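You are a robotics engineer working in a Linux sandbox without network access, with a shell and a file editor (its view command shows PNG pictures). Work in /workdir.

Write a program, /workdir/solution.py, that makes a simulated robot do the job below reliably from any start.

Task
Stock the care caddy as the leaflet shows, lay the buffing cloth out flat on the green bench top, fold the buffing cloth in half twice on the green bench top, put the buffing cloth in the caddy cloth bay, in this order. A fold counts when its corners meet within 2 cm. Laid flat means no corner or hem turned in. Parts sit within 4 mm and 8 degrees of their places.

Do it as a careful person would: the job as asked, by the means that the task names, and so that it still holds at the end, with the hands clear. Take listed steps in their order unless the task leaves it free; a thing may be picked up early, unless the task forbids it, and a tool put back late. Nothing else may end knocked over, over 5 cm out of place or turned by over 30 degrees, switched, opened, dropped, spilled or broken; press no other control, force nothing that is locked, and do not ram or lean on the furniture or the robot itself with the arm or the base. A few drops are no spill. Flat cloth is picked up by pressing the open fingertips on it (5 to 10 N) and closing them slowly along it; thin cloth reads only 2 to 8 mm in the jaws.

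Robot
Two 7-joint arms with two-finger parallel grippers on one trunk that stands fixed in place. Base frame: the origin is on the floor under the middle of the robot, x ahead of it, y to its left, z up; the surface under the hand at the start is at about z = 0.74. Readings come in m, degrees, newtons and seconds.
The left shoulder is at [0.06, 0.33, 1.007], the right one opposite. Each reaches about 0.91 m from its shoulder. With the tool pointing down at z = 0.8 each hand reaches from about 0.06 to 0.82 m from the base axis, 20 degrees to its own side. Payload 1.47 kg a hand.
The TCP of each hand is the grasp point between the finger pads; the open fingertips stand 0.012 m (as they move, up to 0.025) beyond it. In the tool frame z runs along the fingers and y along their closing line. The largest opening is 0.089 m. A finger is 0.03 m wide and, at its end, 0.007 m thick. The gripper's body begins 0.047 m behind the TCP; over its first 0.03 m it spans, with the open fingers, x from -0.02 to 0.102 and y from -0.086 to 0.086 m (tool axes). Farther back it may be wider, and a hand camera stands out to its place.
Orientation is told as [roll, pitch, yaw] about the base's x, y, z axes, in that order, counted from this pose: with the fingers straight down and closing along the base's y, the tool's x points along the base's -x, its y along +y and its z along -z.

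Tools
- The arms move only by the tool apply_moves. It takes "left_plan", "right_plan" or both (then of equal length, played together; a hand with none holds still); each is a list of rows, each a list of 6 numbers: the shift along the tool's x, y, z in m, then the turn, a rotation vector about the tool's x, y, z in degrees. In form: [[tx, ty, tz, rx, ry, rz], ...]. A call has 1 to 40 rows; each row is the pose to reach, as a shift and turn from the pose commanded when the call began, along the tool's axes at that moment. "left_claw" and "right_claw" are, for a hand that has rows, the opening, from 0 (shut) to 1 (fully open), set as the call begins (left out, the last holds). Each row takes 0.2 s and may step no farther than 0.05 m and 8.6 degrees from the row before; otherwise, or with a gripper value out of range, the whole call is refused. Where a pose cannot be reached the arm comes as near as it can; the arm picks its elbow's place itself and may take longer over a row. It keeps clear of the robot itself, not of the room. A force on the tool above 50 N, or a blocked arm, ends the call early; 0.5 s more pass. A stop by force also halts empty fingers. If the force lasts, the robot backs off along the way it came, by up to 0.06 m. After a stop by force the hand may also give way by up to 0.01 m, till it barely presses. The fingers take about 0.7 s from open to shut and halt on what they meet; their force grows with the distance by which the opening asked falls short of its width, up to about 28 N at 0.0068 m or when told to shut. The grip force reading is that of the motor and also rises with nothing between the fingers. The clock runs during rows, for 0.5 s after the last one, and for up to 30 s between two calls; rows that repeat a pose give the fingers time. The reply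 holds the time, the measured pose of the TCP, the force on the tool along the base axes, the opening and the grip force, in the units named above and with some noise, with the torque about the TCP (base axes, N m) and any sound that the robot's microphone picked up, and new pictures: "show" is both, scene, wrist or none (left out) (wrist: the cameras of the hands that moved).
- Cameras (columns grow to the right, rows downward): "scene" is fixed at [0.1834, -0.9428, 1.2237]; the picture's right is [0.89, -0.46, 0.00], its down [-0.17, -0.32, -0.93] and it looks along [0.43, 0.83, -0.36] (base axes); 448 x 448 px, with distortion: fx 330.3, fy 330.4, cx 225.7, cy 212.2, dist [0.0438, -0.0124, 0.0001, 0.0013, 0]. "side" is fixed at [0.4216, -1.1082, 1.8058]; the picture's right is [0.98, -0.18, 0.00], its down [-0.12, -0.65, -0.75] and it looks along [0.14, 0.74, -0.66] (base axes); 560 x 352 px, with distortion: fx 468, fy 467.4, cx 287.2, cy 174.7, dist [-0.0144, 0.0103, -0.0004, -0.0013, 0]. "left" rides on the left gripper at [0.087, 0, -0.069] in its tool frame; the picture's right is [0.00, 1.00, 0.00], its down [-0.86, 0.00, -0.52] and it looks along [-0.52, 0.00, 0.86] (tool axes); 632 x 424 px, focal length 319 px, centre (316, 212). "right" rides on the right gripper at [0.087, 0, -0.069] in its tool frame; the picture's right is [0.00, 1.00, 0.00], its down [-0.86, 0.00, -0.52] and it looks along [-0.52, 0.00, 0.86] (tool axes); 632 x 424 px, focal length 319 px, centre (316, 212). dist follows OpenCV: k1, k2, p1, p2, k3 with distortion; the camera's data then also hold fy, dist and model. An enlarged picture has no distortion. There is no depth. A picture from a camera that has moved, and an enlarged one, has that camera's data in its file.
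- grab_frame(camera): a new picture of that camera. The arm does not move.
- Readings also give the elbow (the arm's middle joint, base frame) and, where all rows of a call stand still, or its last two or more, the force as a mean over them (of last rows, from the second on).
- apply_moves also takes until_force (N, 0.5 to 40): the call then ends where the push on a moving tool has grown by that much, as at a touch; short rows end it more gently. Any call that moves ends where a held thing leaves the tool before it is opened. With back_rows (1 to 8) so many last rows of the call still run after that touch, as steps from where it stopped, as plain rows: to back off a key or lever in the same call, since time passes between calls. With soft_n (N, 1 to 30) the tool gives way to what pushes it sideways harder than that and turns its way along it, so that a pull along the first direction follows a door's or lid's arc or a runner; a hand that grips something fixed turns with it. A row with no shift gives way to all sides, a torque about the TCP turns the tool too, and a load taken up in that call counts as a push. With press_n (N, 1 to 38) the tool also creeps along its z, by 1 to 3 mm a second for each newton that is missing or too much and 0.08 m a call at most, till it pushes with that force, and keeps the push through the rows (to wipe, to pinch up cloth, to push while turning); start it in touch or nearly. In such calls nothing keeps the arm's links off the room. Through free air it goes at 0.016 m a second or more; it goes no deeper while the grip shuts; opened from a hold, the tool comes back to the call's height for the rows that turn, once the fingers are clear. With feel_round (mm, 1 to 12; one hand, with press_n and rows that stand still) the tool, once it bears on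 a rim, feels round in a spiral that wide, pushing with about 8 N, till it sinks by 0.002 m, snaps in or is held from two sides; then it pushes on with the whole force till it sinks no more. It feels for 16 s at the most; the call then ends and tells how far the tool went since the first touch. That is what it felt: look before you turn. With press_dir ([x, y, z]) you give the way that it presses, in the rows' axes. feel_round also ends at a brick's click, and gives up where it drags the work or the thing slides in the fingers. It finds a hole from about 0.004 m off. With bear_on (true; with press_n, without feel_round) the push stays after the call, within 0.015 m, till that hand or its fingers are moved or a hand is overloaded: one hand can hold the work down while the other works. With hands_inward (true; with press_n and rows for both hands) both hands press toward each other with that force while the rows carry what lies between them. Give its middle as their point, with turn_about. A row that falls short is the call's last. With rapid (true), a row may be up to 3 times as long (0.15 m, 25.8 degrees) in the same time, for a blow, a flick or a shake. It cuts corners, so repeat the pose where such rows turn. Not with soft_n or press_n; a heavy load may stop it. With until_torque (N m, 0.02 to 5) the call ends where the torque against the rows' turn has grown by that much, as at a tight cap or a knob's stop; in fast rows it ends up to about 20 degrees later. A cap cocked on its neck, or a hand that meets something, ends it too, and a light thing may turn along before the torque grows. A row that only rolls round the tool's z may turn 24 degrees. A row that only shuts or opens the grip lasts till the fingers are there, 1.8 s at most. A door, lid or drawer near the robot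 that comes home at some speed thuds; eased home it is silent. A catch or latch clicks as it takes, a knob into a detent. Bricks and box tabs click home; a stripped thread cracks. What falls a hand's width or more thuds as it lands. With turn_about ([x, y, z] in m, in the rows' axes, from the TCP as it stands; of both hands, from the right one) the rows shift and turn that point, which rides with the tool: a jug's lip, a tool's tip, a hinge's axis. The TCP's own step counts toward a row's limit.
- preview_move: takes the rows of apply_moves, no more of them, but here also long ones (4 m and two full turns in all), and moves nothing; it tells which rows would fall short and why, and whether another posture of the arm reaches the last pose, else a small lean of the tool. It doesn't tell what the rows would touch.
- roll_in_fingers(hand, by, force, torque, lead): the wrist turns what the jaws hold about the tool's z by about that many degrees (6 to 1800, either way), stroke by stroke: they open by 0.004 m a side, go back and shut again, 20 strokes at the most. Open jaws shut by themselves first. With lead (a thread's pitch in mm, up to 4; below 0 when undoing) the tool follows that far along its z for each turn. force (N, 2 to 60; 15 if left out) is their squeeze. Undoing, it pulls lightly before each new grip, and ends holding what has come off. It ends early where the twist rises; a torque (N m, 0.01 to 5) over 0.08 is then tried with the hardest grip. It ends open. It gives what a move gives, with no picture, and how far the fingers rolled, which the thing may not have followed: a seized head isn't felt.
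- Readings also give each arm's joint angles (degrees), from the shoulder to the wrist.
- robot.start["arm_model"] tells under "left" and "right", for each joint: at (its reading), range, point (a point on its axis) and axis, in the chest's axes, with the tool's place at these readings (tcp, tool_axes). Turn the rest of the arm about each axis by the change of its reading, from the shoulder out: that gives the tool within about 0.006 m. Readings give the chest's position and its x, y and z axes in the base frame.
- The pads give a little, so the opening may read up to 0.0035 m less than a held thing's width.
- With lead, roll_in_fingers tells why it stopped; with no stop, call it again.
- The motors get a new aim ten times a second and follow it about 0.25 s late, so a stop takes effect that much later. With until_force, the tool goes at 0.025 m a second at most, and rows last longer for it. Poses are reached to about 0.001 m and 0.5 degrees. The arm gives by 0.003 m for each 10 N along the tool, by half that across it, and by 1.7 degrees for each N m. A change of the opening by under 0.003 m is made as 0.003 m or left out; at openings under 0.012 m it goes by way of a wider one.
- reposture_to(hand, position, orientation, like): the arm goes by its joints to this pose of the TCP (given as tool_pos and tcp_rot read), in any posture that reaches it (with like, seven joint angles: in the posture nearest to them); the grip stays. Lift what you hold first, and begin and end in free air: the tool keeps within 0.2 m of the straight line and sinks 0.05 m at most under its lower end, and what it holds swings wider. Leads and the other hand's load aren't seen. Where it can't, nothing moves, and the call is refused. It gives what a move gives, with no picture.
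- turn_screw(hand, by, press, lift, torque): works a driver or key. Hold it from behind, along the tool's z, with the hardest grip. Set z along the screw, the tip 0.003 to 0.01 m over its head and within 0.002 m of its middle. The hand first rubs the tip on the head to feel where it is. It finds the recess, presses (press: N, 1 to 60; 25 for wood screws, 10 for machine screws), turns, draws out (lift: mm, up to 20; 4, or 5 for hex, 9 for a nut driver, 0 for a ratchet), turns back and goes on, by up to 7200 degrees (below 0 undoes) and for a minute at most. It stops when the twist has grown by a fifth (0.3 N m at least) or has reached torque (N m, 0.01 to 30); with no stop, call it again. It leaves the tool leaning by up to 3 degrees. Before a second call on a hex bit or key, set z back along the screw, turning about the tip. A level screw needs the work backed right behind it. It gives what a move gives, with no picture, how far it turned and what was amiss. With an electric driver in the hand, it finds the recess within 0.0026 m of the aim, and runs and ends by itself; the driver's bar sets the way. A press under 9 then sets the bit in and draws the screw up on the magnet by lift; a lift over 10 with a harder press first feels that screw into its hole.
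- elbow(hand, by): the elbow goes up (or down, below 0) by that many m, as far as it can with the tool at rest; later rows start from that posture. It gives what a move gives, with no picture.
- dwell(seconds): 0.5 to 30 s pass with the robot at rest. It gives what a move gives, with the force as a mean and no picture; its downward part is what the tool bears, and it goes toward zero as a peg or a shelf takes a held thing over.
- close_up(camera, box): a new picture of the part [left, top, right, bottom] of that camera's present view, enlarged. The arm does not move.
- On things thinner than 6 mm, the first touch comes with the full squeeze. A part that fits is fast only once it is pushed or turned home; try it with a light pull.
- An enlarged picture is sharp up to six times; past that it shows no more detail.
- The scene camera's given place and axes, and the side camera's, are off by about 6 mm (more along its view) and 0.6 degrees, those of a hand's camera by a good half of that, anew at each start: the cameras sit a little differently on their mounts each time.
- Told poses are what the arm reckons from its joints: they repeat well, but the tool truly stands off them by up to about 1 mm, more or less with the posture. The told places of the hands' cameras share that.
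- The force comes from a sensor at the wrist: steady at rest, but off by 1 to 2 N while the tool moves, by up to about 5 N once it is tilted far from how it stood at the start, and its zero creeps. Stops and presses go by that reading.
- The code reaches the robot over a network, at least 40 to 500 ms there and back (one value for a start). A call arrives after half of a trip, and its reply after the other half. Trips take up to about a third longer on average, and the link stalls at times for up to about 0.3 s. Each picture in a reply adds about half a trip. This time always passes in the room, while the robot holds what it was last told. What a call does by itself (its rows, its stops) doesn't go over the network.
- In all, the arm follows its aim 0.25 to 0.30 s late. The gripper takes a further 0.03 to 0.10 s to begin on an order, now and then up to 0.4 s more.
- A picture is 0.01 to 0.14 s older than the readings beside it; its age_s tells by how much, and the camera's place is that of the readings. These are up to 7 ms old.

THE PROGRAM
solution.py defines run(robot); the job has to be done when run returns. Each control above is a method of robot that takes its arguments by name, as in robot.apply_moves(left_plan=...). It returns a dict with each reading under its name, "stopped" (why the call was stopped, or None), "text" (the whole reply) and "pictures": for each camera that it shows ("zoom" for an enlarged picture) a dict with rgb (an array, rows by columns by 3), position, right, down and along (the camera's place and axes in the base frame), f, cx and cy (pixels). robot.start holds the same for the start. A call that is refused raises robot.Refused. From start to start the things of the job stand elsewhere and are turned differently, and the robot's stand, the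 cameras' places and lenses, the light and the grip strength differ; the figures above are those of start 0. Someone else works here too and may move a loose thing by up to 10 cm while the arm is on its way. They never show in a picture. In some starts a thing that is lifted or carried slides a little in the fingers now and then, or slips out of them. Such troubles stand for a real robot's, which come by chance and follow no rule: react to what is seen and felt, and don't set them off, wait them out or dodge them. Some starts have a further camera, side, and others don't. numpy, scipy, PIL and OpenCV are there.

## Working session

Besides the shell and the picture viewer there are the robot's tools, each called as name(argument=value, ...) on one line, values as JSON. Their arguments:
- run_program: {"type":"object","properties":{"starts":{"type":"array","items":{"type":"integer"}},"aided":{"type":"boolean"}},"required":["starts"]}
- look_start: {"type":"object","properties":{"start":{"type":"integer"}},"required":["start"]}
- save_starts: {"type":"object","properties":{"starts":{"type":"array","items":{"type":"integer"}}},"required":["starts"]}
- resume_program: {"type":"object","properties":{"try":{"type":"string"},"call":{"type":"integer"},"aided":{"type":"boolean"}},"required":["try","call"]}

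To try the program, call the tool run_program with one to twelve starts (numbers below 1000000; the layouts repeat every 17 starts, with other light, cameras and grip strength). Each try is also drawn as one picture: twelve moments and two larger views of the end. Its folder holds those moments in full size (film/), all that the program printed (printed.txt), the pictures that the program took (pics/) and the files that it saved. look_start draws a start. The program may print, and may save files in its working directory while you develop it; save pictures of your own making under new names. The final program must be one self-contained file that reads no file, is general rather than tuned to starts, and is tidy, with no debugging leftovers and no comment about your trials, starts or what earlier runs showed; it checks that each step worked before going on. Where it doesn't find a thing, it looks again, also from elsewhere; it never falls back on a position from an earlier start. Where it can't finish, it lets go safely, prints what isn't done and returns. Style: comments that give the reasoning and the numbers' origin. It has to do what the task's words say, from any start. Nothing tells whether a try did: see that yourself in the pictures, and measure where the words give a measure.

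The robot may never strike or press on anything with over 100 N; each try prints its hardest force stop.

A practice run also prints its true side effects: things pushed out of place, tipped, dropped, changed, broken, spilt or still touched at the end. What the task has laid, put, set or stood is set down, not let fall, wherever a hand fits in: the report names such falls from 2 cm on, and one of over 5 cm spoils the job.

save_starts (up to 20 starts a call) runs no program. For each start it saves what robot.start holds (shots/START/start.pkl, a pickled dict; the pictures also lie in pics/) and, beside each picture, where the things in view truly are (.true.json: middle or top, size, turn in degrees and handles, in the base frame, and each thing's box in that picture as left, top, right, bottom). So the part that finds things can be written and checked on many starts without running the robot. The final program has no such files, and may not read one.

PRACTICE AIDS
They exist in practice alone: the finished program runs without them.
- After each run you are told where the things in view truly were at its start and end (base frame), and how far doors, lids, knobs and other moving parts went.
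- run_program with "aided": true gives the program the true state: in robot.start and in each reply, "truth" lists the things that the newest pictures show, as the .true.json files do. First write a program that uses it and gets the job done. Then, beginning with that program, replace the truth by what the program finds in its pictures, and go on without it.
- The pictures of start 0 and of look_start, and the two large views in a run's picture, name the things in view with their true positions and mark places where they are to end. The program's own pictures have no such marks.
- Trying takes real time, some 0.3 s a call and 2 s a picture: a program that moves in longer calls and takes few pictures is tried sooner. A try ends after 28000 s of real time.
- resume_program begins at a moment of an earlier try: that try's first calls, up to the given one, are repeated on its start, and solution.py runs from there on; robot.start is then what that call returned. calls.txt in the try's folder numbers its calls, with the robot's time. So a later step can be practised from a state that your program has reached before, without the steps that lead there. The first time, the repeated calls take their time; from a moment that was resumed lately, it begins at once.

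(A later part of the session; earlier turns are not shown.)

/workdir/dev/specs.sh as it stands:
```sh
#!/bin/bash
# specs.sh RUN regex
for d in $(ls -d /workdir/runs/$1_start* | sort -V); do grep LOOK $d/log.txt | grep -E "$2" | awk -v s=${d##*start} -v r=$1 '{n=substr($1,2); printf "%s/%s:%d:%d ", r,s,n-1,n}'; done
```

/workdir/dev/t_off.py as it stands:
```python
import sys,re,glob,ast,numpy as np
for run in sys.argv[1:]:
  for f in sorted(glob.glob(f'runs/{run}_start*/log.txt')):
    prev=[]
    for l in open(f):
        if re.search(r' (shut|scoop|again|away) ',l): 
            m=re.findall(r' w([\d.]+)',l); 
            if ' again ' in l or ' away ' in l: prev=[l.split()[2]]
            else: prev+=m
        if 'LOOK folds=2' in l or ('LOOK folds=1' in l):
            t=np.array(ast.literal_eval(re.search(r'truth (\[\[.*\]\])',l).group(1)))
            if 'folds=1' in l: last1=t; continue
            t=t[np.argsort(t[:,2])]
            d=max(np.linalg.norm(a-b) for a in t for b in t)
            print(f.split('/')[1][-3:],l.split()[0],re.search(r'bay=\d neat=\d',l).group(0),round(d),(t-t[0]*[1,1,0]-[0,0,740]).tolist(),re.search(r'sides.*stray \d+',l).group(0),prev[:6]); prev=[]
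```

run_program(starts=[139,140,141,142,143,144,146,147,148,149,151,152], aided=true)

```text
start 139: the program ran to its end; ended at 1057 s after 472 calls; force stops 1, the hardest at 50 N; side effects: none; picture: runs/139_start139/film.png
truly, at the start (base frame, m): guitar polish bottle middle [0.301, -0.248, 0.796], turned -48.0 degrees; lemon oil bottle middle [0.368, -0.177, 0.789], turned 104.0 degrees; fret paste tin middle [0.392, 0.165, 0.753], turned 108.0 degrees; string cleaner stick middle [0.344, -0.328, 0.78], turned 72.0 degrees; fret eraser middle [0.383, -0.397, 0.754], turned -46.0 degrees; dusting brush middle [0.424, 0.021, 0.79], turned -87.0 degrees; buffing cloth middle [0.555, 0.188, 0.762], its own corners [[0.511, 0.191, 0.741], [0.57, 0.113, 0.741], [0.512, 0.174, 0.767], [0.63, 0.291, 0.741]], 23% lying open; green bench top top [0.677, 0.035, 0.74], turned 90.0 degrees; caddy cloth bay top [0.532, -0.136, 0.746], turned 90.0 degrees; care caddy middle [0.532, -0.202, 0.757], turned -90.0 degrees
truly, at the end (base frame, m): guitar polish bottle middle [0.599, -0.329, 0.804], turned -48.0 degrees; lemon oil bottle middle [0.599, -0.261, 0.797], turned 115.0 degrees; fret paste tin middle [0.534, -0.33, 0.775], turned -91.0 degrees; string cleaner stick middle [0.537, -0.261, 0.788], turned -18.0 degrees; fret eraser middle [0.467, -0.327, 0.774], turned -90.0 degrees; dusting brush middle [0.471, -0.26, 0.798], turned -46.0 degrees; buffing cloth middle [0.48, 0.128, 0.744], its own corners [[0.569, 0.269, 0.741], [0.335, 0.255, 0.741], [0.348, 0.078, 0.741], [0.618, 0.076, 0.758]], 70% lying open; green bench top top [0.677, 0.035, 0.74], turned 90.0 degrees; caddy cloth bay top [0.532, -0.136, 0.746], turned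 90.0 degrees; care caddy middle [0.532, -0.202, 0.757], turned -90.0 degrees; preamp valve middle [0.631, -0.66, 0.786], turned -90.0 degrees; power valve middle [0.695, -0.66, 0.801], turned -90.0 degrees; preamp valve middle [0.631, -0.724, 0.786], turned -90.0 degrees

start 140: the program ran to its end; ended at 1382 s after 666 calls; force stops 0; side effects: none; picture: runs/139_start140/film.png
truly, at the start (base frame, m): guitar polish bottle middle [0.384, -0.277, 0.796], turned -124.0 degrees; lemon oil bottle middle [0.405, 0.113, 0.789], turned 51.0 degrees; fret paste tin middle [0.38, -0.13, 0.753], turned 21.0 degrees; string cleaner stick middle [0.313, -0.243, 0.78], turned 66.0 degrees; fret eraser middle [0.343, -0.404, 0.754], turned 131.0 degrees; dusting brush middle [0.406, 0.041, 0.79], turned -118.0 degrees; buffing cloth middle [0.571, 0.201, 0.761], its own corners [[0.522, 0.175, 0.741], [0.596, 0.086, 0.741], [0.515, 0.154, 0.75], [0.576, 0.353, 0.741]], 25% lying open; green bench top top [0.677, 0.035, 0.74], turned 90.0 degrees; caddy cloth bay top [0.532, -0.136, 0.746], turned 90.0 degrees; care caddy middle [0.532, -0.202, 0.757], turned -90.0 degrees
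truly, at the end (base frame, m): guitar polish bottle middle [0.598, -0.33, 0.804], turned -124.0 degrees; lemon oil bottle middle [0.598, -0.261, 0.797], turned 60.0 degrees; fret paste tin middle [0.532, -0.331, 0.775], turned 101.0 degrees; string cleaner stick middle [0.535, -0.262, 0.788], turned 66.0 degrees; fret eraser middle [0.467, -0.328, 0.774], turned 90.0 degrees; dusting brush middle [0.471, -0.26, 0.798], turned -158.0 degrees; buffing cloth middle [0.451, 0.279, 0.753], its own corners [[0.37, 0.367, 0.751], [0.372, 0.279, 0.741], [0.375, 0.286, 0.741], [0.512, 0.198, 0.741]], 26% lying open; green bench top top [0.677, 0.035, 0.74], turned 90.0 degrees; caddy cloth bay top [0.532, -0.136, 0.746], turned 90.0 degrees; care caddy middle [0.532, -0.202, 0.757], turned -90.0 degrees; preamp valve middle [0.631, -0.66, 0.786], turned -90.0 degrees; power valve middle [0.695, -0.66, 0.801], turned -90.0 degrees; preamp valve middle [0.631, -0.724, 0.786], turned -90.0 degrees
solution.py:3031: RuntimeWarning: invalid value encountered in arccos
  if tag not in ('carried','open','op','up'): print(f"#{s.rig.n} t={r['clock']:.0f} {tag}",*[f"{h[0]}{f(s.fingertip(h))} yaw{bearing(-s.rig.pose(h)[1][:,0])%360:.0f} ln{np.degrees(np.arccos(-s.rig.pose(h)[1][2,2])):.0f} sw{np.degrees(Chain.swivel(s.rig.chain[h].forward(s.rig.joints()[h])[2])):.0f} F{r[h+'_wrist_force']} w{r[h+'_gripper_width']*1e3:.1f}" for h in hands],*[f(x) for x in a])

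start 141: the program ran to its end; ended at 1270 s after 668 calls; force stops 0; side effects: none; picture: runs/139_start141/film.png
truly, at the start (base frame, m): guitar polish bottle middle [0.313, -0.271, 0.796], turned -43.0 degrees; lemon oil bottle middle [0.381, -0.307, 0.789], turned 110.0 degrees; fret paste tin middle [0.362, -0.105, 0.753], turned -145.0 degrees; string cleaner stick middle [0.324, -0.195, 0.78], turned -144.0 degrees; fret eraser middle [0.461, 0.058, 0.754], turned -138.0 degrees; dusting brush middle [0.373, -0.033, 0.79], turned -64.0 degrees; buffing cloth middle [0.484, 0.199, 0.76], its own corners [[0.437, 0.175, 0.741], [0.488, 0.11, 0.741], [0.421, 0.15, 0.763], [0.538, 0.288, 0.744]], 21% lying open; green bench top top [0.677, 0.085, 0.74], turned 90.0 degrees; caddy cloth bay top [0.532, -0.086, 0.746], turned 90.0 degrees; care caddy middle [0.532, -0.152, 0.757], turned -90.0 degrees
truly, at the end (base frame, m): guitar polish bottle middle [0.598, -0.28, 0.804], turned -42.0 degrees; lemon oil bottle middle [0.599, -0.211, 0.797], turned 140.0 degrees; fret paste tin middle [0.532, -0.278, 0.775], turned -54.0 degrees; string cleaner stick middle [0.535, -0.212, 0.788], turned -144.0 degrees; fret eraser middle [0.467, -0.277, 0.774], turned -90.0 degrees; dusting brush middle [0.471, -0.209, 0.798], turned -104.0 degrees; buffing cloth middle [0.503, 0.227, 0.746], its own corners [[0.315, 0.182, 0.753], [0.541, 0.053, 0.744], [0.675, 0.287, 0.746], [0.497, 0.375, 0.743]], 76% lying open; green bench top top [0.677, 0.085, 0.74], turned 90.0 degrees; caddy cloth bay top [0.532, -0.086, 0.746], turned 90.0 degrees; care caddy middle [0.532, -0.152, 0.757], turned -90.0 degrees; preamp valve middle [0.631, -0.61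, 0.786], turned -90.0 degrees; preamp valve middle [0.631, -0.674, 0.786], turned -90.0 degrees; power valve middle [0.695, -0.61, 0.801], turned -90.0 degrees

start 142: the program ran to its end; ended at 1399 s after 780 calls; force stops 0; side effects: none; picture: runs/139_start142/film.png
truly, at the start (base frame, m): guitar polish bottle middle [0.486, -0.211, 0.796], turned 155.0 degrees; lemon oil bottle middle [0.388, -0.197, 0.789], turned -110.0 degrees; fret paste tin middle [0.47, 0.036, 0.753], turned -4.0 degrees; string cleaner stick middle [0.407, -0.281, 0.78], turned -27.0 degrees; fret eraser middle [0.487, -0.328, 0.754], turned -35.0 degrees; dusting brush middle [0.525, -0.002, 0.79], turned -73.0 degrees; buffing cloth middle [0.646, 0.211, 0.762], its own corners [[0.598, 0.225, 0.741], [0.647, 0.131, 0.741], [0.604, 0.218, 0.754], [0.716, 0.342, 0.741]], 21% lying open; green bench top top [0.777, 0.035, 0.74], turned 90.0 degrees; caddy cloth bay top [0.632, -0.136, 0.746], turned 90.0 degrees; care caddy middle [0.632, -0.202, 0.757], turned -90.0 degrees
truly, at the end (base frame, m): guitar polish bottle middle [0.699, -0.33, 0.804], turned 156.0 degrees; lemon oil bottle middle [0.698, -0.261, 0.797], turned -50.0 degrees; fret paste tin middle [0.632, -0.33, 0.775], turned -74.0 degrees; string cleaner stick middle [0.637, -0.261, 0.788], turned -16.0 degrees; fret eraser middle [0.566, -0.329, 0.774], turned -90.0 degrees; dusting brush middle [0.573, -0.26, 0.798], turned -33.0 degrees; buffing cloth middle [0.573, 0.254, 0.752], its own corners [[0.517, 0.154, 0.741], [0.507, 0.176, 0.741], [0.474, 0.267, 0.751], [0.505, 0.304, 0.743]], 28% lying open; green bench top top [0.777, 0.035, 0.74], turned 90.0 degrees; caddy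 cloth bay top [0.632, -0.136, 0.746], turned 90.0 degrees; care caddy middle [0.632, -0.202, 0.757], turned -90.0 degrees

start 143: the program ran to its end; ended at 1382 s after 759 calls; force stops 0; side effects: none; picture: runs/139_start143/film.png
truly, at the start (base frame, m): guitar polish bottle middle [0.365, -0.163, 0.796], turned -120.0 degrees; lemon oil bottle middle [0.333, -0.273, 0.789], turned 77.0 degrees; fret paste tin middle [0.32, 0.146, 0.753], turned -50.0 degrees; string cleaner stick middle [0.285, -0.28, 0.78], turned -107.0 degrees; fret eraser middle [0.343, -0.029, 0.754], turned 161.0 degrees; dusting brush middle [0.342, 0.026, 0.79], turned -79.0 degrees; buffing cloth middle [0.458, 0.246, 0.763], its own corners [[0.409, 0.25, 0.741], [0.428, 0.142, 0.741], [0.392, 0.236, 0.796], [0.547, 0.356, 0.741]], 23% lying open; green bench top top [0.678, 0.135, 0.74], turned 90.0 degrees; caddy cloth bay top [0.532, -0.036, 0.746], turned 90.0 degrees; care caddy middle [0.532, -0.102, 0.757], turned -90.0 degrees; care kit leaflet middle [0.841, -0.05, 0.873], turned -89.0 degrees
truly, at the end (base frame, m): guitar polish bottle middle [0.599, -0.23, 0.804], turned -120.0 degrees; lemon oil bottle middle [0.598, -0.161, 0.797], turned 137.0 degrees; fret paste tin middle [0.531, -0.229, 0.775], turned 32.0 degrees; string cleaner stick middle [0.535, -0.163, 0.788], turned 173.0 degrees; fret eraser middle [0.465, -0.227, 0.774], turned 90.0 degrees; dusting brush middle [0.473, -0.16, 0.798], turned -79.0 degrees; buffing cloth middle [0.54, -0.043, 0.752], its own corners [[0.478, 0.033, 0.747], [0.492, 0.031, 0.752], [0.463, 0.021, 0.747], [0.469, 0.023, 0.747]], 27% lying open; green bench top top [0.678, 0.135,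 0.74], turned 90.0 degrees; caddy cloth bay top [0.532, -0.036, 0.746], turned 90.0 degrees; preamp valve middle [0.631, -0.56, 0.786], turned -90.0 degrees; preamp valve middle [0.631, -0.624, 0.786], turned -90.0 degrees; power valve middle [0.695, -0.56, 0.801], turned -90.0 degrees; care caddy middle [0.532, -0.102, 0.757], turned -90.0 degrees; preamp valve middle [0.695, -0.624, 0.786], turned -90.0 degrees; valve rack middle [0.695, -0.592, 0.751], turned -90.0 degrees; power valve middle [0.759, -0.56, 0.801], turned -90.0 degrees

start 144: the program ran to its end; ended at 1305 s after 718 calls; force stops 0; side effects: none; picture: runs/139_start144/film.png
truly, at the start (base frame, m): guitar polish bottle middle [0.425, -0.294, 0.796], turned 102.0 degrees; lemon oil bottle middle [0.397, -0.032, 0.789], turned 66.0 degrees; fret paste tin middle [0.39, -0.108, 0.753], turned -176.0 degrees; string cleaner stick middle [0.447, -0.206, 0.78], turned 14.0 degrees; fret eraser middle [0.354, -0.169, 0.754], turned 158.0 degrees; dusting brush middle [0.397, 0.1, 0.79], turned -61.0 degrees; buffing cloth middle [0.532, 0.272, 0.762], its own corners [[0.487, 0.279, 0.741], [0.52, 0.2, 0.741], [0.488, 0.265, 0.787], [0.623, 0.382, 0.742]], 22% lying open; green bench top top [0.727, 0.085, 0.74], turned 90.0 degrees; caddy cloth bay top [0.582, -0.086, 0.746], turned 90.0 degrees; care caddy middle [0.582, -0.152, 0.757], turned -90.0 degrees; care kit leaflet middle [0.813, -0.124, 0.873], turned -94.0 degrees
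truly, at the end (base frame, m): guitar polish bottle middle [0.649, -0.28, 0.804], turned 102.0 degrees; lemon oil bottle middle [0.648, -0.213, 0.797], turned 125.0 degrees; fret paste tin middle [0.581, -0.28, 0.775], turned -96.0 degrees; string cleaner stick middle [0.585, -0.212, 0.788], turned 14.0 degrees; fret eraser middle [0.517, -0.278, 0.774], turned 90.0 degrees; dusting brush middle [0.521, -0.209, 0.798], turned -22.0 degrees; buffing cloth middle [0.472, 0.154, 0.744], its own corners [[0.403, 0.225, 0.744], [0.401, 0.221, 0.75], [0.407, 0.225, 0.749], [0.413, 0.224, 0.741]], 25% lying open; green bench top top [0.727, 0.085, 0.74], turned 90.0 degrees; caddy cloth bay top [0.582, -0.086, 0.746], turned 90.0 degrees; care caddy middle [0.582, -0.152, 0.757], turned -90.0 degrees; preamp valve middle [0.681, -0.61, 0.786], turned -90.0 degrees; preamp valve middle [0.681, -0.674, 0.786], turned -90.0 degrees

start 146: the program ran to its end; ended at 1144 s after 571 calls; force stops 0; side effects: none; picture: runs/139_start146/film.png
truly, at the start (base frame, m): guitar polish bottle middle [0.478, -0.105, 0.796], turned 101.0 degrees; lemon oil bottle middle [0.519, -0.294, 0.789], turned -167.0 degrees; fret paste tin middle [0.491, 0.04, 0.753], turned 52.0 degrees; string cleaner stick middle [0.526, -0.358, 0.78], turned -166.0 degrees; fret eraser middle [0.538, -0.179, 0.754], turned 72.0 degrees; dusting brush middle [0.545, -0.052, 0.79], turned -72.0 degrees; buffing cloth middle [0.668, 0.249, 0.762], its own corners [[0.618, 0.238, 0.741], [0.677, 0.16, 0.741], [0.611, 0.212, 0.769], [0.735, 0.334, 0.743]], 19% lying open; green bench top top [0.827, 0.035, 0.74], turned 90.0 degrees; caddy cloth bay top [0.682, -0.136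, 0.746], turned 90.0 degrees
truly, at the end (base frame, m): guitar polish bottle middle [0.749, -0.329, 0.804], turned 102.0 degrees; lemon oil bottle middle [0.749, -0.261, 0.797], turned -157.0 degrees; fret paste tin middle [0.683, -0.33, 0.775], turned 22.0 degrees; string cleaner stick middle [0.687, -0.262, 0.788], turned -175.0 degrees; fret eraser middle [0.616, -0.328, 0.774], turned 90.0 degrees; dusting brush middle [0.622, -0.26, 0.798], turned -111.0 degrees; buffing cloth middle [0.528, 0.239, 0.755], its own corners [[0.618, 0.159, 0.746], [0.566, 0.342, 0.741], [0.53, 0.129, 0.754], [0.526, 0.207, 0.786]], 28% lying open; green bench top top [0.827, 0.035, 0.74], turned 90.0 degrees; caddy cloth bay top [0.682, -0.136, 0.746], turned 90.0 degrees; care caddy middle [0.682, -0.202, 0.757], turned -90.0 degrees
solution.py:3031: RuntimeWarning: invalid value encountered in arccos
  if tag not in ('carried','open','op','up'): print(f"#{s.rig.n} t={r['clock']:.0f} {tag}",*[f"{h[0]}{f(s.fingertip(h))} yaw{bearing(-s.rig.pose(h)[1][:,0])%360:.0f} ln{np.degrees(np.arccos(-s.rig.pose(h)[1][2,2])):.0f} sw{np.degrees(Chain.swivel(s.rig.chain[h].forward(s.rig.joints()[h])[2])):.0f} F{r[h+'_wrist_force']} w{r[h+'_gripper_width']*1e3:.1f}" for h in hands],*[f(x) for x in a])

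start 147: the program ran to its end; ended at 1326 s after 610 calls; force stops 0; side effects: ck brush on the floor; picture: runs/139_start147/film.png
truly, at the start (base frame, m): guitar polish bottle middle [0.443, -0.049, 0.796], turned -155.0 degrees; lemon oil bottle middle [0.441, -0.231, 0.789], turned -49.0 degrees; fret paste tin middle [0.618, 0.106, 0.753], turned 8.0 degrees; string cleaner stick middle [0.498, -0.102, 0.78], turned 164.0 degrees; fret eraser middle [0.412, 0.017, 0.754], turned -49.0 degrees; dusting brush middle [0.511, 0.123, 0.79], turned -92.0 degrees; buffing cloth middle [0.629, 0.312, 0.758], its own corners [[0.574, 0.296, 0.741], [0.619, 0.217, 0.741], [0.667, 0.203, 0.744], [0.677, 0.419, 0.742]], 27% lying open; green bench top top [0.777, 0.135, 0.74], turned 90.0 degrees; caddy cloth bay top [0.632, -0.036, 0.746], turned 90.0 degrees; care caddy middle [0.632, -0.102, 0.757], turned -90.0 degrees
truly, at the end (base frame, m): guitar polish bottle middle [0.699, -0.23, 0.804], turned -156.0 degrees; lemon oil bottle middle [0.698, -0.162, 0.797], turned -8.0 degrees; fret paste tin middle [0.404, 0.06, 0.753], turned -171.0 degrees; string cleaner stick middle [0.176, -0.12, 0.057], turned 45.0 degrees; fret eraser middle [0.41, 0.014, 0.754], turned -41.0 degrees; dusting brush middle [0.478, 0.388, 0.01], turned -165.0 degrees; buffing cloth middle [0.573, 0.26, 0.742], its own corners [[0.718, 0.112, 0.741], [0.712, 0.404, 0.753], [0.429, 0.409, 0.741], [0.429, 0.116, 0.741]], 97% lying open; green bench top top [0.777, 0.135, 0.74], turned 90.0 degrees; caddy cloth bay top [0.632, -0.036, 0.746], turned 90.0 degrees; preamp valve middle [0.731, -0.56, 0.786], turned -90.0 degrees; care caddy middle [0.632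, -0.102, 0.757], turned -90.0 degrees

start 148: the program ran to its end; ended at 1133 s after 516 calls; force stops 0; side effects: none; picture: runs/139_start148/film.png
truly, at the start (base frame, m): guitar polish bottle middle [0.301, -0.18, 0.796], turned 37.0 degrees; lemon oil bottle middle [0.37, -0.057, 0.789], turned 36.0 degrees; fret paste tin middle [0.308, 0.042, 0.753], turned 35.0 degrees; string cleaner stick middle [0.31, -0.047, 0.78], turned 146.0 degrees; fret eraser middle [0.356, 0.217, 0.754], turned -167.0 degrees; dusting brush middle [0.421, 0.234, 0.79], turned -113.0 degrees; buffing cloth middle [0.554, 0.369, 0.765], its own corners [[0.507, 0.347, 0.741], [0.6, 0.295, 0.741], [0.508, 0.337, 0.797], [0.563, 0.488, 0.741]], 19% lying open; green bench top top [0.677, 0.235, 0.74], turned 90.0 degrees; caddy cloth bay top [0.532, 0.064, 0.746], turned 90.0 degrees; care caddy middle [0.532, -0.002, 0.757], turned -90.0 degrees; care kit leaflet middle [0.813, 0.094, 0.873], turned -70.0 degrees
truly, at the end (base frame, m): guitar polish bottle middle [0.598, -0.129, 0.804], turned 37.0 degrees; lemon oil bottle middle [0.599, -0.062, 0.797], turned 55.0 degrees; fret paste tin middle [0.308, 0.042, 0.753], turned 35.0 degrees; string cleaner stick middle [0.31, -0.047, 0.78], turned 146.0 degrees; fret eraser middle [0.526, 0.302, 0.75], turned 40.0 degrees; dusting brush middle [0.582, 0.175, 0.75], turned 87.0 degrees; buffing cloth middle [0.425, 0.397, 0.751], its own corners [[0.479, 0.582, 0.749], [0.341, 0.368, 0.748], [0.435, 0.227, 0.748], [0.496, 0.324, 0.744]], 47% lying open; green bench top top [0.677, 0.235, 0.74], turned 90.0 degrees; caddy cloth bay top [0.532, 0.064, 0.746], turned 90.0 degrees; preamp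 valve middle [0.631, -0.46, 0.786], turned -90.0 degrees; preamp valve middle [0.631, -0.524, 0.786], turned -90.0 degrees; power valve middle [0.695, -0.46, 0.801], turned -90.0 degrees; preamp valve middle [0.695, -0.524, 0.786], turned -90.0 degrees; valve rack middle [0.695, -0.492, 0.751], turned -90.0 degrees; power valve middle [0.759, -0.46, 0.801], turned -90.0 degrees; rectifier valve middle [0.759, -0.524, 0.793], turned -90.0 degrees

start 149: the program ran to its end; ended at 1464 s after 665 calls; force stops 0; side effects: none; picture: runs/139_start149/film.png
truly, at the start (base frame, m): guitar polish bottle middle [0.444, -0.11, 0.796], turned -80.0 degrees; lemon oil bottle middle [0.414, -0.052, 0.789], turned 115.0 degrees; fret paste tin middle [0.417, 0.132, 0.753], turned -9.0 degrees; string cleaner stick middle [0.445, -0.185, 0.78], turned 160.0 degrees; fret eraser middle [0.496, -0.249, 0.754], turned 68.0 degrees; dusting brush middle [0.495, 0.032, 0.79], turned -62.0 degrees; buffing cloth middle [0.603, 0.281, 0.761], its own corners [[0.564, 0.252, 0.741], [0.651, 0.207, 0.741], [0.575, 0.226, 0.757], [0.639, 0.386, 0.743]], 18% lying open; green bench top top [0.778, 0.135, 0.74], turned 90.0 degrees; caddy cloth bay top [0.632, -0.036, 0.746], turned 90.0 degrees; care caddy middle [0.632, -0.102, 0.757], turned -90.0 degrees
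truly, at the end (base frame, m): guitar polish bottle middle [0.699, -0.23, 0.804], turned -80.0 degrees; lemon oil bottle middle [0.698, -0.163, 0.797], turned 66.0 degrees; fret paste tin middle [0.631, -0.232, 0.775], turned -159.0 degrees; string cleaner stick middle [0.635, -0.163, 0.788], turned 161.0 degrees; fret eraser middle [0.566, -0.229, 0.774], turned 91.0 degrees; dusting brush middle [0.571, -0.161, 0.798], turned -101.0 degrees; buffing cloth middle [0.508, 0.262, 0.742], its own corners [[0.435, 0.412, 0.751], [0.444, 0.116, 0.745], [0.447, 0.11, 0.741], [0.435, 0.405, 0.743]], 51% lying open; green bench top top [0.778, 0.135, 0.74], turned 90.0 degrees; caddy cloth bay top [0.63, -0.037, 0.746], turned 91.0 degrees; preamp valve middle [0.731, -0.56, 0.786], turned -90.0 degrees; care caddy middle [0.631, -0.103, 0.757], turned -89.0 degrees

start 151: the program ran to its end; ended at 1372 s after 641 calls; force stops 0; side effects: none; picture: runs/139_start151/film.png
truly, at the start (base frame, m): guitar polish bottle middle [0.327, -0.288, 0.796], turned 5.0 degrees; lemon oil bottle middle [0.269, -0.314, 0.789], turned 17.0 degrees; fret paste tin middle [0.312, -0.213, 0.753], turned -35.0 degrees; string cleaner stick middle [0.241, -0.244, 0.78], turned -46.0 degrees; fret eraser middle [0.261, -0.005, 0.754], turned 46.0 degrees; dusting brush middle [0.355, 0.096, 0.79], turned -52.0 degrees; buffing cloth middle [0.472, 0.24, 0.764], its own corners [[0.431, 0.229, 0.741], [0.485, 0.145, 0.741], [0.425, 0.237, 0.784], [0.522, 0.361, 0.741]], 19% lying open; green bench top top [0.627, 0.085, 0.74], turned 90.0 degrees; caddy cloth bay top [0.482, -0.086, 0.746], turned 90.0 degrees; care caddy middle [0.482, -0.152, 0.757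], turned -90.0 degrees; care kit leaflet middle [0.746, 0.042, 0.873], turned -85.0 degrees
truly, at the end (base frame, m): guitar polish bottle middle [0.548, -0.28, 0.804], turned 15.0 degrees; lemon oil bottle middle [0.548, -0.212, 0.797], turned 17.0 degrees; fret paste tin middle [0.481, -0.281, 0.775], turned 65.0 degrees; string cleaner stick middle [0.486, -0.211, 0.788], turned -15.0 degrees; fret eraser middle [0.416, -0.277, 0.774], turned 90.0 degrees; dusting brush middle [0.422, -0.21, 0.798], turned -91.0 degrees; buffing cloth middle [0.47, 0.209, 0.742], its own corners [[0.356, 0.043, 0.745], [0.639, 0.094, 0.741], [0.584, 0.374, 0.749], [0.303, 0.32, 0.741]], 97% lying open; green bench top top [0.627, 0.085, 0.74], turned 90.0 degrees; caddy cloth bay top [0.482, -0.086, 0.746], turned 90.0 degrees; care caddy middle [0.482, -0.152, 0.757], turned -90.0 degrees; preamp valve middle [0.581, -0.61, 0.786], turned -90.0 degrees; power valve middle [0.645, -0.61, 0.801], turned -90.0 degrees; preamp valve middle [0.581, -0.674, 0.786], turned -90.0 degrees; preamp valve middle [0.645, -0.674, 0.786], turned -90.0 degrees; power valve middle [0.709, -0.61, 0.801], turned -90.0 degrees; valve rack middle [0.645, -0.642, 0.751], turned -90.0 degrees

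start 152: the program ran to its end; ended at 1597 s after 776 calls; force stops 0; side effects: ck brush on the floor; picture: runs/139_start152/film.png
truly, at the start (base frame, m): guitar polish bottle middle [0.512, -0.39, 0.796], turned 53.0 degrees; lemon oil bottle middle [0.607, 0.042, 0.789], turned -81.0 degrees; fret paste tin middle [0.48, -0.098, 0.753], turned 61.0 degrees; string cleaner stick middle [0.548, -0.098, 0.78], turned -133.0 degrees; fret eraser middle [0.514, -0.233, 0.754], turned -36.0 degrees; dusting brush middle [0.524, 0.08, 0.79], turned -102.0 degrees; buffing cloth middle [0.684, 0.25, 0.758], its own corners [[0.646, 0.248, 0.741], [0.682, 0.154, 0.741], [0.631, 0.237, 0.741], [0.78, 0.337, 0.741]], 25% lying open; green bench top top [0.827, 0.035, 0.74], turned 90.0 degrees; caddy cloth bay top [0.682, -0.136, 0.746], turned 90.0 degrees; care caddy middle [0.682, -0.202, 0.757], turned -90.0 degrees
truly, at the end (base frame, m): guitar polish bottle middle [0.752, -0.342, 0.804], turned 56.0 degrees; lemon oil bottle middle [0.866, -0.004, 0.755], turned 158.0 degrees; fret paste tin middle [0.48, -0.098, 0.753], turned 61.0 degrees; string cleaner stick middle [0.548, -0.098, 0.781], turned -133.0 degrees; fret eraser middle [0.514, -0.233, 0.754], turned -36.0 degrees; dusting brush middle [0.326, 0.221, 0.01], turned 134.0 degrees; buffing cloth middle [0.653, 0.162, 0.743], its own corners [[0.504, 0.018, 0.743], [0.511, 0.306, 0.741], [0.803, 0.303, 0.741], [0.772, 0.032, 0.753]], 95% lying open; green bench top top [0.827, 0.035, 0.74], turned 90.0 degrees; caddy cloth bay top [0.684, -0.148, 0.746], turned 90.0 degrees; care caddy middle [0.684, -0.214, 0.757], turned -90.0 degrees
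```

```bash
cd /workdir; R=$(ls -dt runs/*_start152 | head -1 | sed 's|runs/||; s/_.*//'); python3 dev/sum.py $R; python3 dev/t_off.py $R; N=330 TOP=1 python3 dev/story.py $(dev/specs.sh $R 'folds=2')
```

```text
139_start139 .23 T t .15 .23 T t .60 J+ .66 .71 I>c+ .85 W2 .90 W2 .99* S 1.00* fold F1:(3)* S F1:(2)* again F2:(16) T t .26 J .27 J+ .27 .33 I<+ !!an arm was stopped with the cloth. .26 a>+ .40 I>c+ .45 I>c+ .71 rt 1809 1057.1 []
139_start140 .24 T t .47 J+ .52 I>c+ .68 .72 I>c+ .75 S .79 W1+++ .84 W1 .84 W1 .85 I>c+ .83 W2 .98* S 1.00* fold F1:(7)* S F1:(7)* again F2:(22) T t .37 J+ .39 I>c+ .37 a>+ .80 .84 I>c+ .85 W2 .88 W2 .99 W2 1.02* S 1.01* fold F1:(15)* S F1:(15)* again F2:(45) T t .19 rt 1805 1381.8 []
139_start141 .21 T t .35 J+ .29 .34 T t .42 J .44 J+ .58 .64 I>c+ .64 I<+ .69 I<+ .83 W1 .86 W2 .87 W1 .99 S .98 W1 .98 W1 .98 I>c+ .87 W2 1.00 W2 1.00 W1 1.01* fold F1:(19)* S F1:(18)* again F2:(36) T t .37 J+ .44 I<+ .45 J+ .49 T t .34 J+ .77 rt 1789 1270.1 []
139_start142 .21 T t .32 J+ .48 J+ .70 I>c+ .76 S .77 W2 .82 S .81 W2 .85 S .84 W2 .89 W1+++ .92 W1 .98 W1++++ .98 W1 .99 I>c+ .91 W2 .98 W1 .95 S .99* fold F1:(2)* S F1:(2)* again F2:(47)* stF T t .58 J+ .68 .73 a>c+ .85 S .88 W2 .98 W2+++ 1.00* fold F1:(4)* S F1:(4)* again F2:(18)* stT away w8.9 B(12)* stT DONE B.25 T t .16 .21 T t .26 .28 rt 1812 1398.8 []
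139_start143 .24 I<+ .23 .25 I<+ .65 .75 I<+ .86 W1 .87 W1 .94 W1 .98 S .95 W2 .97 W1 .96 I>c+ .86 W2 .98 W1 .99* fold F1:(3)* S F1:(3)* again F2:(72) T t .34 J+ .47 J+ .47 T t .40 J+ .35 J+ .72 I<+ .77 W2 BOX .72 I<+ .90 W1 .92 W1 .99* fold F1:(14)* S F1:(14)* again F2:(12)* stT away w8.4 B(31)* rt 1807 1381.9 []
139_start144 .21 T t .43 J+ .56 J+ .90 W2 1.00* fold F0:.99* fold F1:(8)* S F1:(8)* again F2:(17)* stT away w8.3 B(13)* stF T t .15 .27 T t .43 J+ .58 J+ .90 W2 .99* fold F1:(8)* S F1:(8)* again F2:(13)* stT away w11.9 B(21)* stF T t .40 J+ .49 J+ .83 I>c+ .89 W2 1.00* S 1.00* fold F1:(7)* S F1:(7)* again F2:(15)* rt 1788 1304.7 []
139_start146 .15 T t .12 .20 T t .21 J .18 J .15 .26 T t .33 J .27 J+ .36 J .36 J+ .45 J+ .24 T t .19 .24 T t .11 .13 T t .18 .19 T t .15 .35 I>s+ .32 .32 T t .30 J+ .61 J .63 J+ .35 T t .27 J+ .21 .23 I<+ .17 rt 1850 1144.3 []
139_start147 [<run_path>.Failed: the fret paste tin is not in its pocket] .26 T t .36 J+ .37 J .39 J+ .56 J+ .42 J+ .36 a>c+ .23 .27 T t .26 J+ .37 J+ .76 I>c+ .76 W1+ .86 S .87 W1 .94 S .94 W1 .96 S .97 W2 BOX .95 W1 .95 I>c+ .85 S .85 W1 .92 S .91 W1 .99 rt 1760 1326.1 ['paste', 'strings', 'eraser', 'brush']
139_start148 [<run_path>.Failed: the lemon oil bottle is not in its pocket] .20 T t .42 J+ .55 J .52 J+ .50 T t .49 .50 T t .43 J .42 J+ .33 T t .38 J .38 J+ .40 T t .59 .62 I>c+ .62 T t .33 J .34 J+ .43 T t .41 J .42 rt 1766 1132.6 ['oil', 'paste', 'strings', 'eraser', 'brush']
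139_start149 .18 T t .18 .22 T t .38 J .38 J+ .70 .80 I>c+ .91 W1 1.00* fold F1:(8)* S F1:(8)* again F2:(32) T t .58 J+ .41 J .40 J+ .76 .84 I>c+ .90 W2++++ .99* fold F1:(8)* S F1:(8)* again F2:(55)* stF T t .40 J+ .41 J .41 J+ .99* S 1.00* fold F0:.96 W1 F0:.99* fold F1:(11)* rt 1791 1463.5 []
139_start151 .19 T t .37 J+ .48 T t .54 J+ .62 J+ .89 W2 .95 S 1.00* fold F1:(6)* S F1:(6)* again F2:(35) T t .23 .28 T t .59 J+ .67 .71 I< .70 S .69 I>c+ .87 W2 1.00* fold F1:(4)* S F1:(3)* again F2:(17)* stT away w10.0 B(19)* stF T t .50 J+ .76 .80 I>c+ .90 W1++ .99 rt 1774 1371.8 []
139_start152 [<run_path>.Failed: the lemon oil bottle is not in its pocket] .25 T t .19 .26 T t .31 J .30 J+ .41 T t .37 J .36 J+ .46 J+ .85 I>c+ .86 W2++++ 1.00 W1 1.00 W1 1.00 I>c+ .91 W1+ 1.00 S 1.00 W1 1.00 I>c+ .86 W2++++ 1.00 W1 1.00 W1+++ 1.00 I>c+ .90 W1++ 1.00 W2++++ 1.00* fold F1:(17)* S F1:(17) T t .36 J+ .42 J+ .64 I>c+ .88 W1+ .95 rt 1770 1597.3 ['oil', 'paste', 'strings', 'eraser', 'brush']
139 #334 bay=0 neat=0 16 [[0, 0, 1], [0, 8, 2], [-12, -3, 2], [-12, 0, 3]] sides [157, 130, 141, 152] stray 8 ['again', '7.1', '4.4', '6.4', '6.0']
140 #400 bay=0 neat=0 22 [[0, 0, 1], [-21, 7, 4], [-4, 6, 4], [-1, 8, 7]] sides [167, 151, 149, 145] stray 13 ['again', '6.8', '3.1']
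140 #646 bay=0 neat=0 45 [[0, 0, 1], [5, -17, 1], [-27, -33, 2], [6, -3, 3]] sides [170, 175, 142, 140] stray 34 ['again', '6.5', '4.1', '3.7']
141 #553 bay=0 neat=0 36 [[0, 0, 1], [-20, 1, 5], [0, 0, 19], [10, 9, 23]] sides [164, 124, 143, 168] stray 19 ['again', '6.9', '4.4', '6.9', '6.9']
142 #489 bay=0 neat=1 47 [[0, 0, 1], [-35, 18, 1], [-41, 23, 4], [-40, 17, 6]] sides [147, 154, 145, 149] stray 4 ['again', '6.9', '4.3', '5.9', '5.9']
142 #689 bay=0 neat=1 18 [[0, 0, 1], [-5, 17, 2], [-5, 11, 4], [0, 11, 7]] sides [150, 147, 143, 150] stray 3 ['again', '4.0', '3.6']
142 #720 bay=1 neat=1 12 [[0, 0, 11], [-12, -1, 11], [-11, -5, 12], [-4, -3, 15]] sides [139, 146, 143, 154] stray 5 ['away', '8.9']
143 #436 bay=0 neat=0 72 [[0, 0, 1], [55, 46, 1], [27, 0, 1], [53, 48, 2]] sides [188, 130, 131, 192] stray 58 ['again', '3.6', '8.1', '3.1']
143 #725 bay=0 neat=1 12 [[0, 0, 1], [-2, 4, 2], [-9, 0, 3], [1, 7, 5]] sides [145, 147, 146, 152] stray 5 ['again', '4.8', '3.1']
143 #756 bay=1 neat=1 31 [[0, 0, 7], [-15, -12, 7], [-9, -10, 7], [14, -2, 12]] sides [144, 147, 148, 139] stray 11 ['away', '8.4']
144 #279 bay=0 neat=1 17 [[0, 0, 1], [-8, 9, 2], [-7, 14, 3], [-6, 13, 10]] sides [150, 147, 144, 151] stray 4 ['again', '7.2', '3.2']
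144 #310 bay=1 neat=1 13 [[0, 0, 7], [-12, -2, 7], [-12, 3, 8], [-8, 3, 17]] sides [153, 134, 145, 148] stray 4 ['away', '8.3']
144 #495 bay=0 neat=1 13 [[0, 0, 1], [-6, 5, 3], [-8, 3, 4], [-1, 7, 12]] sides [149, 146, 144, 153] stray 3 ['again', '3.6', '3.6']
144 #526 bay=1 neat=1 21 [[0, 0, 7], [-17, -12, 8], [-13, -6, 8], [-10, -9, 19]] sides [133, 145, 142, 157] stray 8 ['away', '11.9']
144 #715 bay=0 neat=1 15 [[0, 0, 1], [-10, 1, 4], [-6, 1, 9], [-12, -3, 10]] sides [147, 148, 144, 150] stray 3 ['again', '3.6', '3.6']
149 #336 bay=0 neat=0 32 [[0, 0, 1], [24, 16, 1], [26, 18, 1], [17, 1, 1]] sides [171, 163, 141, 141] stray 22 ['again', '3.6', '4.4']
149 #520 bay=0 neat=1 55 [[0, 0, 1], [-19, -7, 1], [8, 40, 1], [7, 41, 9]] sides [151, 137, 136, 160] stray 14 ['again', '3.6', '4.0']
151 #320 bay=0 neat=0 35 [[0, 0, 1], [-23, -7, 1], [-1, 17, 1], [1, 16, 12]] sides [168, 126, 141, 175] stray 26 ['again', '6.8', '4.0', '4.0']
151 #516 bay=0 neat=1 17 [[0, 0, 1], [14, 8, 1], [-3, 4, 2], [4, 2, 11]] sides [150, 144, 142, 151] stray 3 ['again', '4.4', '3.2']
151 #547 bay=1 neat=1 19 [[0, 0, 7], [7, 18, 7], [-4, 4, 10], [6, 7, 16]] sides [152, 158, 142, 146] stray 12 ['away', '10.0']
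20
```

View /workdir/v/a.png

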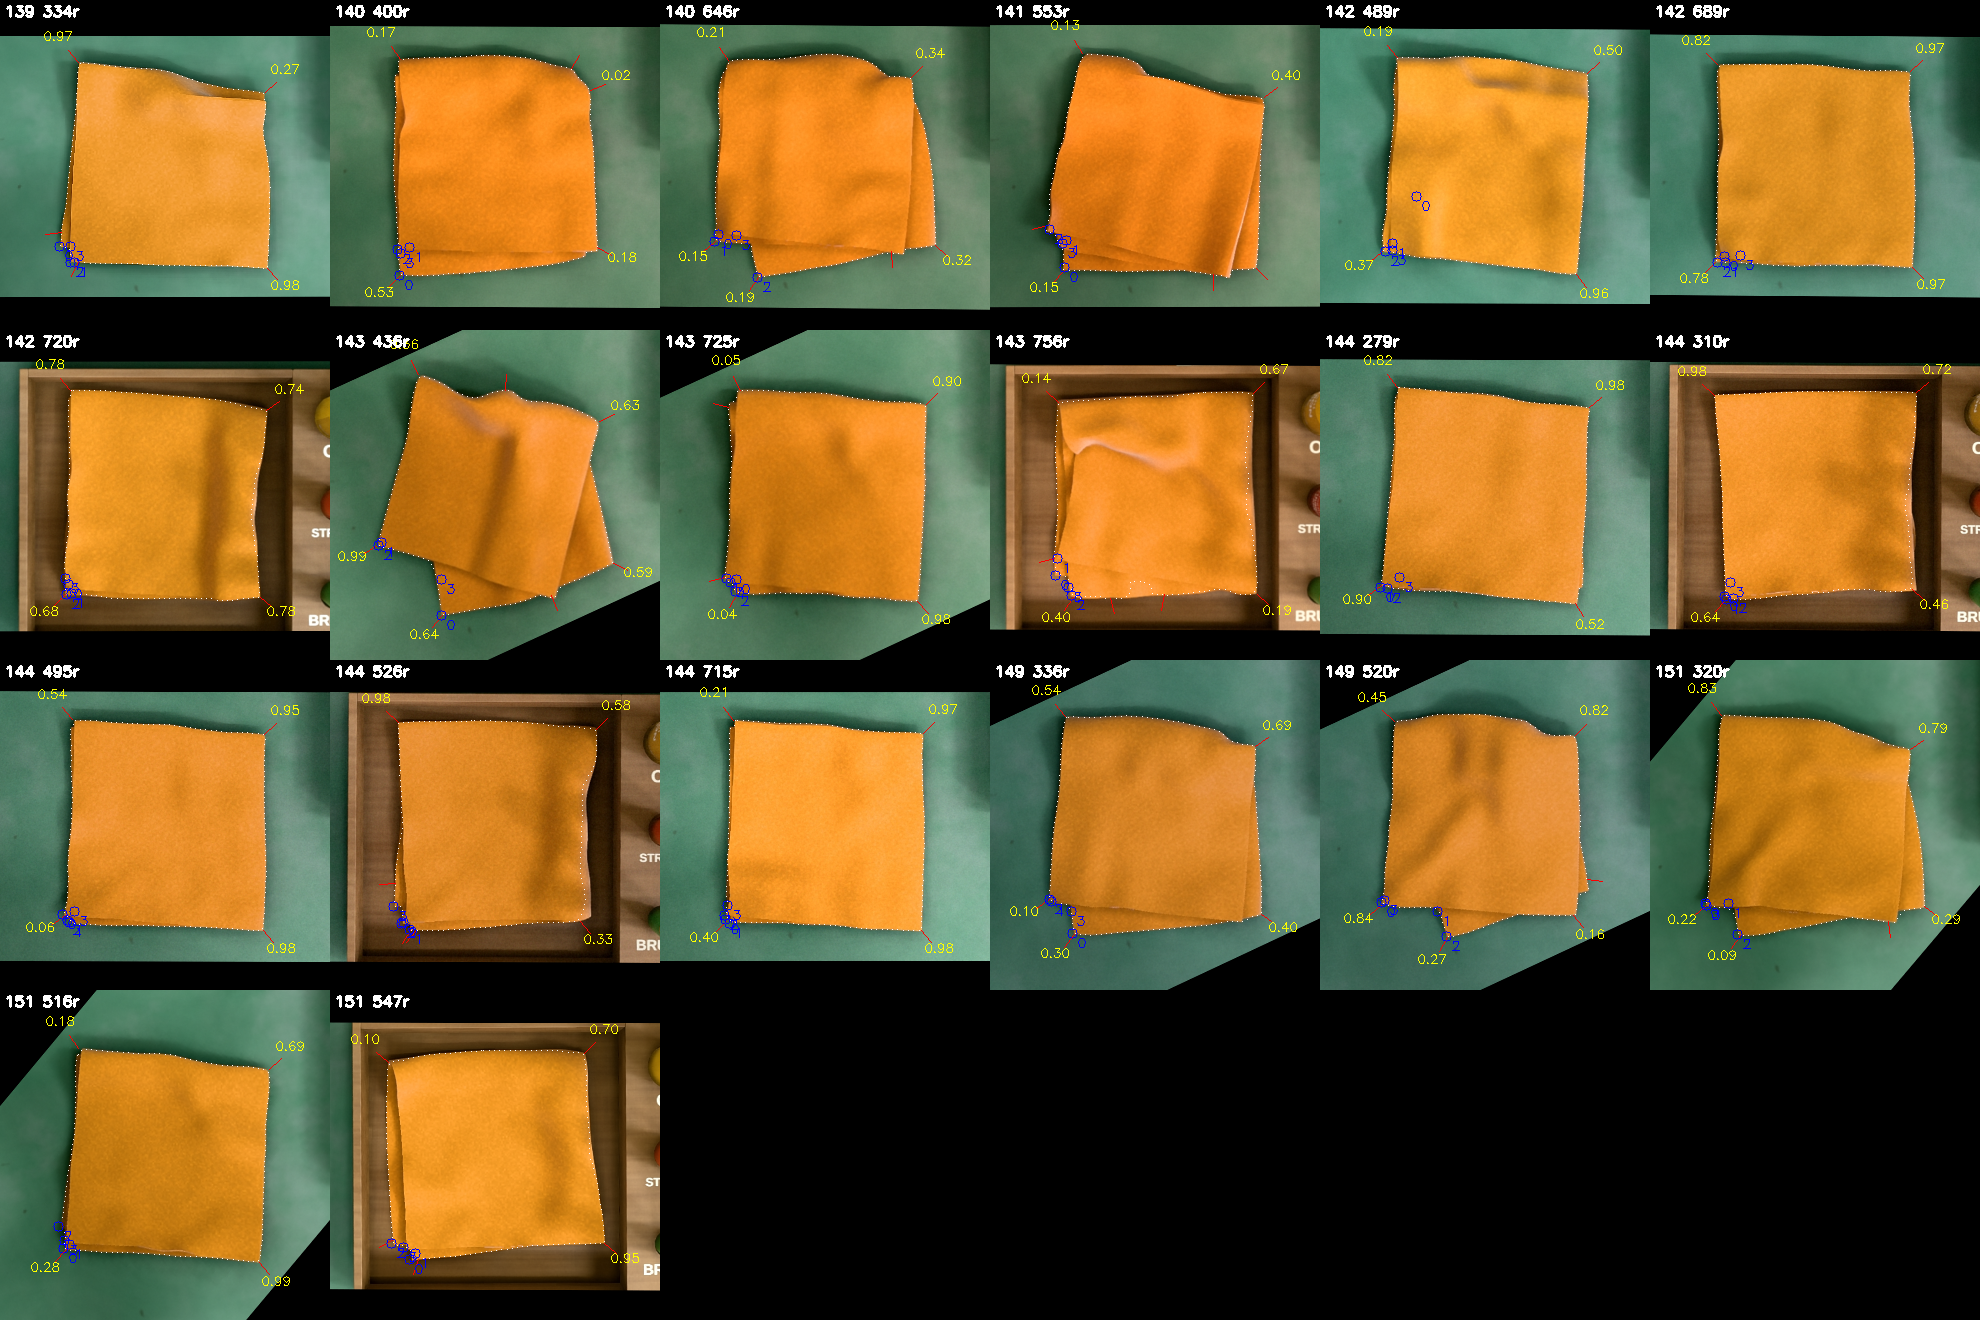

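```bash
cd /workdir && for s in 147 148 152; do echo == $s; sed -n '1,/^CLOTH/p' runs/139_start$s/log.txt | grep -v WIDE | cut -c1-190; done
```

```text
== 147
cad [ 632.4 -103.2   -0.3] 0.19 ['strings'] 0.3850000000000008 0.573
#17 polish up=True yaw180 p0 sure=0.47 low [ 0.2 -0.4  0. ] 0.58 
   ! 21 heard: thud
     held w=0.0372 dy=0.0 [0.1 0.4] match 0.82 still 0.82 true [ 0.1 -1.6 -0.2] 0
     in: [0. 0.] [0.8 0.5 0. ] misfit 0.39 t 51.2
     seat polish [0.3 0.1 0. ] 0.57 0.93
#32 oil up=True yaw180 p0 sure=0.48 low [-0.2 -1.1  0. ] 0.46 
     held w=0.03 dy=0.5 [0.6 1.3] match 0.85 still 0.85 true [ 1.6 -1.8 -0.2] 0
     in: [0. 0.] [ 0.9 -0.7 -3.3] misfit 0.29 t 72.4
     seat oil [-0.2 -0.4  0. ] 0.61 0.97
#47 paste up=True yaw240 p0 sure=0.70 low [ 0.2 -0.1  0. ] 0.77 
   ! 50 stopped in row 4 (right hand): the held thing left the tool; the commanded pose is now the measured one
     no carry False
   ! 51 stopped in row 1 (right hand): the held thing left the tool; the commanded pose is now the measured one
With the fret paste tin: the fret paste tin is not to be seen.
With the fret paste tin: the fret paste tin is not to be seen.
With the fret paste tin: the fret paste tin is not to be seen.
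With the fret paste tin: the fret paste tin is not to be seen.
With the fret paste tin: the fret paste tin is not to be seen.
Traceback (most recent call last):
  File "solution.py", line 3048, in run
    Stocker(b).stock()
    ~~~~~~~~~~~~~~~~^^
  File "solution.py", line 1494, in stock
    raise Failed(f"the {part.name} is not in its pocket")
<run_path>.Failed: the fret paste tin is not in its pocket

CLOTH 161
== 148
cad [533.   -1.4  -0.3] 0.04 ['polish', 'oil'] 0.2900000000000008 0.673
#30 polish up=True yaw230 p0 sure=0.48 low [ 0.1 -0.3  0. ] 0.81 
     held w=0.0372 dy=-0.1 [0.  0.3] match 0.78 still 0.78 true [0.  0.3 0.2] 0
     in: [0. 0.] [ 0.1  0.8 -0.3] misfit 0.09 t 68.8
     seat polish [-0.2  0.8  0. ] 0.78 0.57
#82 oil up=True yaw220 p0 sure=0.43 low [-0.4  0.2  0. ] 0.84 
     held w=0.03 dy=0.1 [0.  0.1] match 0.80 still 0.80 true [-0.3  0.2 -0.6] 0
     in: [0. 0.] [ 0.2  0.1 -0. ] misfit 0.05 t 153.2
     seat oil [ 0.7 -0.2  0. ] 0.83 0.0
     seat oil [0.2 0.1 0. ] 0.77 0.0
     seat oil [0.8 0.  0. ] 0.74 0.0
     seat oil [ 0.9 -0.1  0. ] 0.8 0.0
With the lemon oil bottle: the lemon oil bottle is not to be seen.
With the lemon oil bottle: the lemon oil bottle is not to be seen.
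With the lemon oil bottle: the lemon oil bottle is not to be seen.
With the lemon oil bottle: the lemon oil bottle is not to be seen.
With the lemon oil bottle: the lemon oil bottle is not to be seen.
Traceback (most recent call last):
  File "solution.py", line 3048, in run
    Stocker(b).stock()
    ~~~~~~~~~~~~~~~~^^
  File "solution.py", line 1494, in stock
    raise Failed(f"the {part.name} is not in its pocket")
<run_path>.Failed: the lemon oil bottle is not in its pocket

CLOTH 194
== 152
cad [ 682.6 -203.5  360.1] 0.08 [] 0.4400000000000007 0.488
#20 polish up=True yaw180 p0 sure=0.60 low [ 0.4 -0.1  0. ] 0.63 
     held w=0.0372 dy=0.9 [0.9 0.9] match 0.80 still 0.70 true [ 0.5 -1.7  0.8] 1
     in: [0. 0.] [0.1 0.  1. ] misfit 0.23 t 55.9
     seat polish [0.3 0.3 0. ] 0.75 0.93
#35 oil up=True yaw180 p0 sure=0.79 low [ 0.3 -0.1  0. ] 0.78 
   ! 39 stopped in row 6 (right hand): the held thing left the tool; the commanded pose is now the measured one
     no carry False
     shift oil 0 -90 0.055999999999999994 [630.7  75.7 767.5]
#65 oil up=False yaw180 p75 sure=0.72 low [-0.2 -0.3  0.1] 0.57 
#80 oil up=False yaw180 p65 sure=0.76 low [ 0.3 -1.  -0.1] 0.38 
   WHY ['right'] [array([670., 134., 874.])] [array([ 121.,   41., -140.,  138.,   26.,   77.,  -33.]), array([38., 57.,  0., 50., -5., 57., 20.])] None
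With the lemon oil bottle: there is no clear way for the right arm.
#118 oil up=True yaw230 p12 sure=0.69 low [-0.3 -0.4 -0.1] 0.74 
     held w=0.03 dy=0.8 [0.2 1. ] match 0.66 still 0.64 true [ 0.8 -1.4 -0.3] 0
     in: [0. 0.] [ 0.2  0.5 25.5] misfit 0.95 t 235.8
     in: [0. 0.] [ 0.3 -0.2 25.6] misfit 0.95 t 238.3
     in: [1.5 0. ] [ 1.9  0.2 25.5] misfit 0.95 t 240.8
     in: [-1.5  0. ] [-2.1  0.4 25.5] misfit 0.95 t 243.3
     in: [0.8 1.3] [ 1.3  1.2 25.4] misfit 0.95 t 245.8
     in: [-0.8 -1.3] [-0.6 -1.6 25.3] misfit 0.95 t 248.2
     in: [-0.7  1.3] [ 0.4  1.7 25.3] misfit 0.95 t 250.8
     in: [ 0.8 -1.3] [ 0.5 -1.7 25.5] misfit 0.95 t 253.3
     in: [3. 0.] [ 2.9 -0.3 25.4] misfit 0.95 t 255.8
     in: [2.1 2.1] [ 1.8  2.8 25.5] misfit 0.95 t 258.2
     in: [0. 3.] [ 0.4  2.2 25.4] misfit 0.95 t 260.8
     in: [-2.1  2.1] [-2.   2.7 25.2] misfit 0.95 t 263.2
     in: [-3.  0.] [-3.8 -0.4 25.4] misfit 0.95 t 265.7
     in: [-2.1 -2.1] [-1.6 -1.3 25.2] misfit 0.95 t 268.2
     in: [-0. -3.] [ 1.  -3.2 25.4] misfit 0.95 t 270.7
     in: [ 2.1 -2.1] [ 1.4 -2.  25.3] misfit 0.95 t 273.2
   ! 157 heard: thud, thud
   ! 157 stopped in row 8 (right hand): the held thing left the tool; the commanded pose is now the measured one
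With the lemon oil bottle: the hand cannot get at it.
With the lemon oil bottle: the hand cannot get at it.
With the lemon oil bottle: the hand cannot get at it.
Traceback (most recent call last):
  File "solution.py", line 3048, in run
    Stocker(b).stock()
    ~~~~~~~~~~~~~~~~^^
  File "solution.py", line 1494, in stock
    raise Failed(f"the {part.name} is not in its pocket")
<run_path>.Failed: the lemon oil bottle is not in its pocket

CLOTH 180
```

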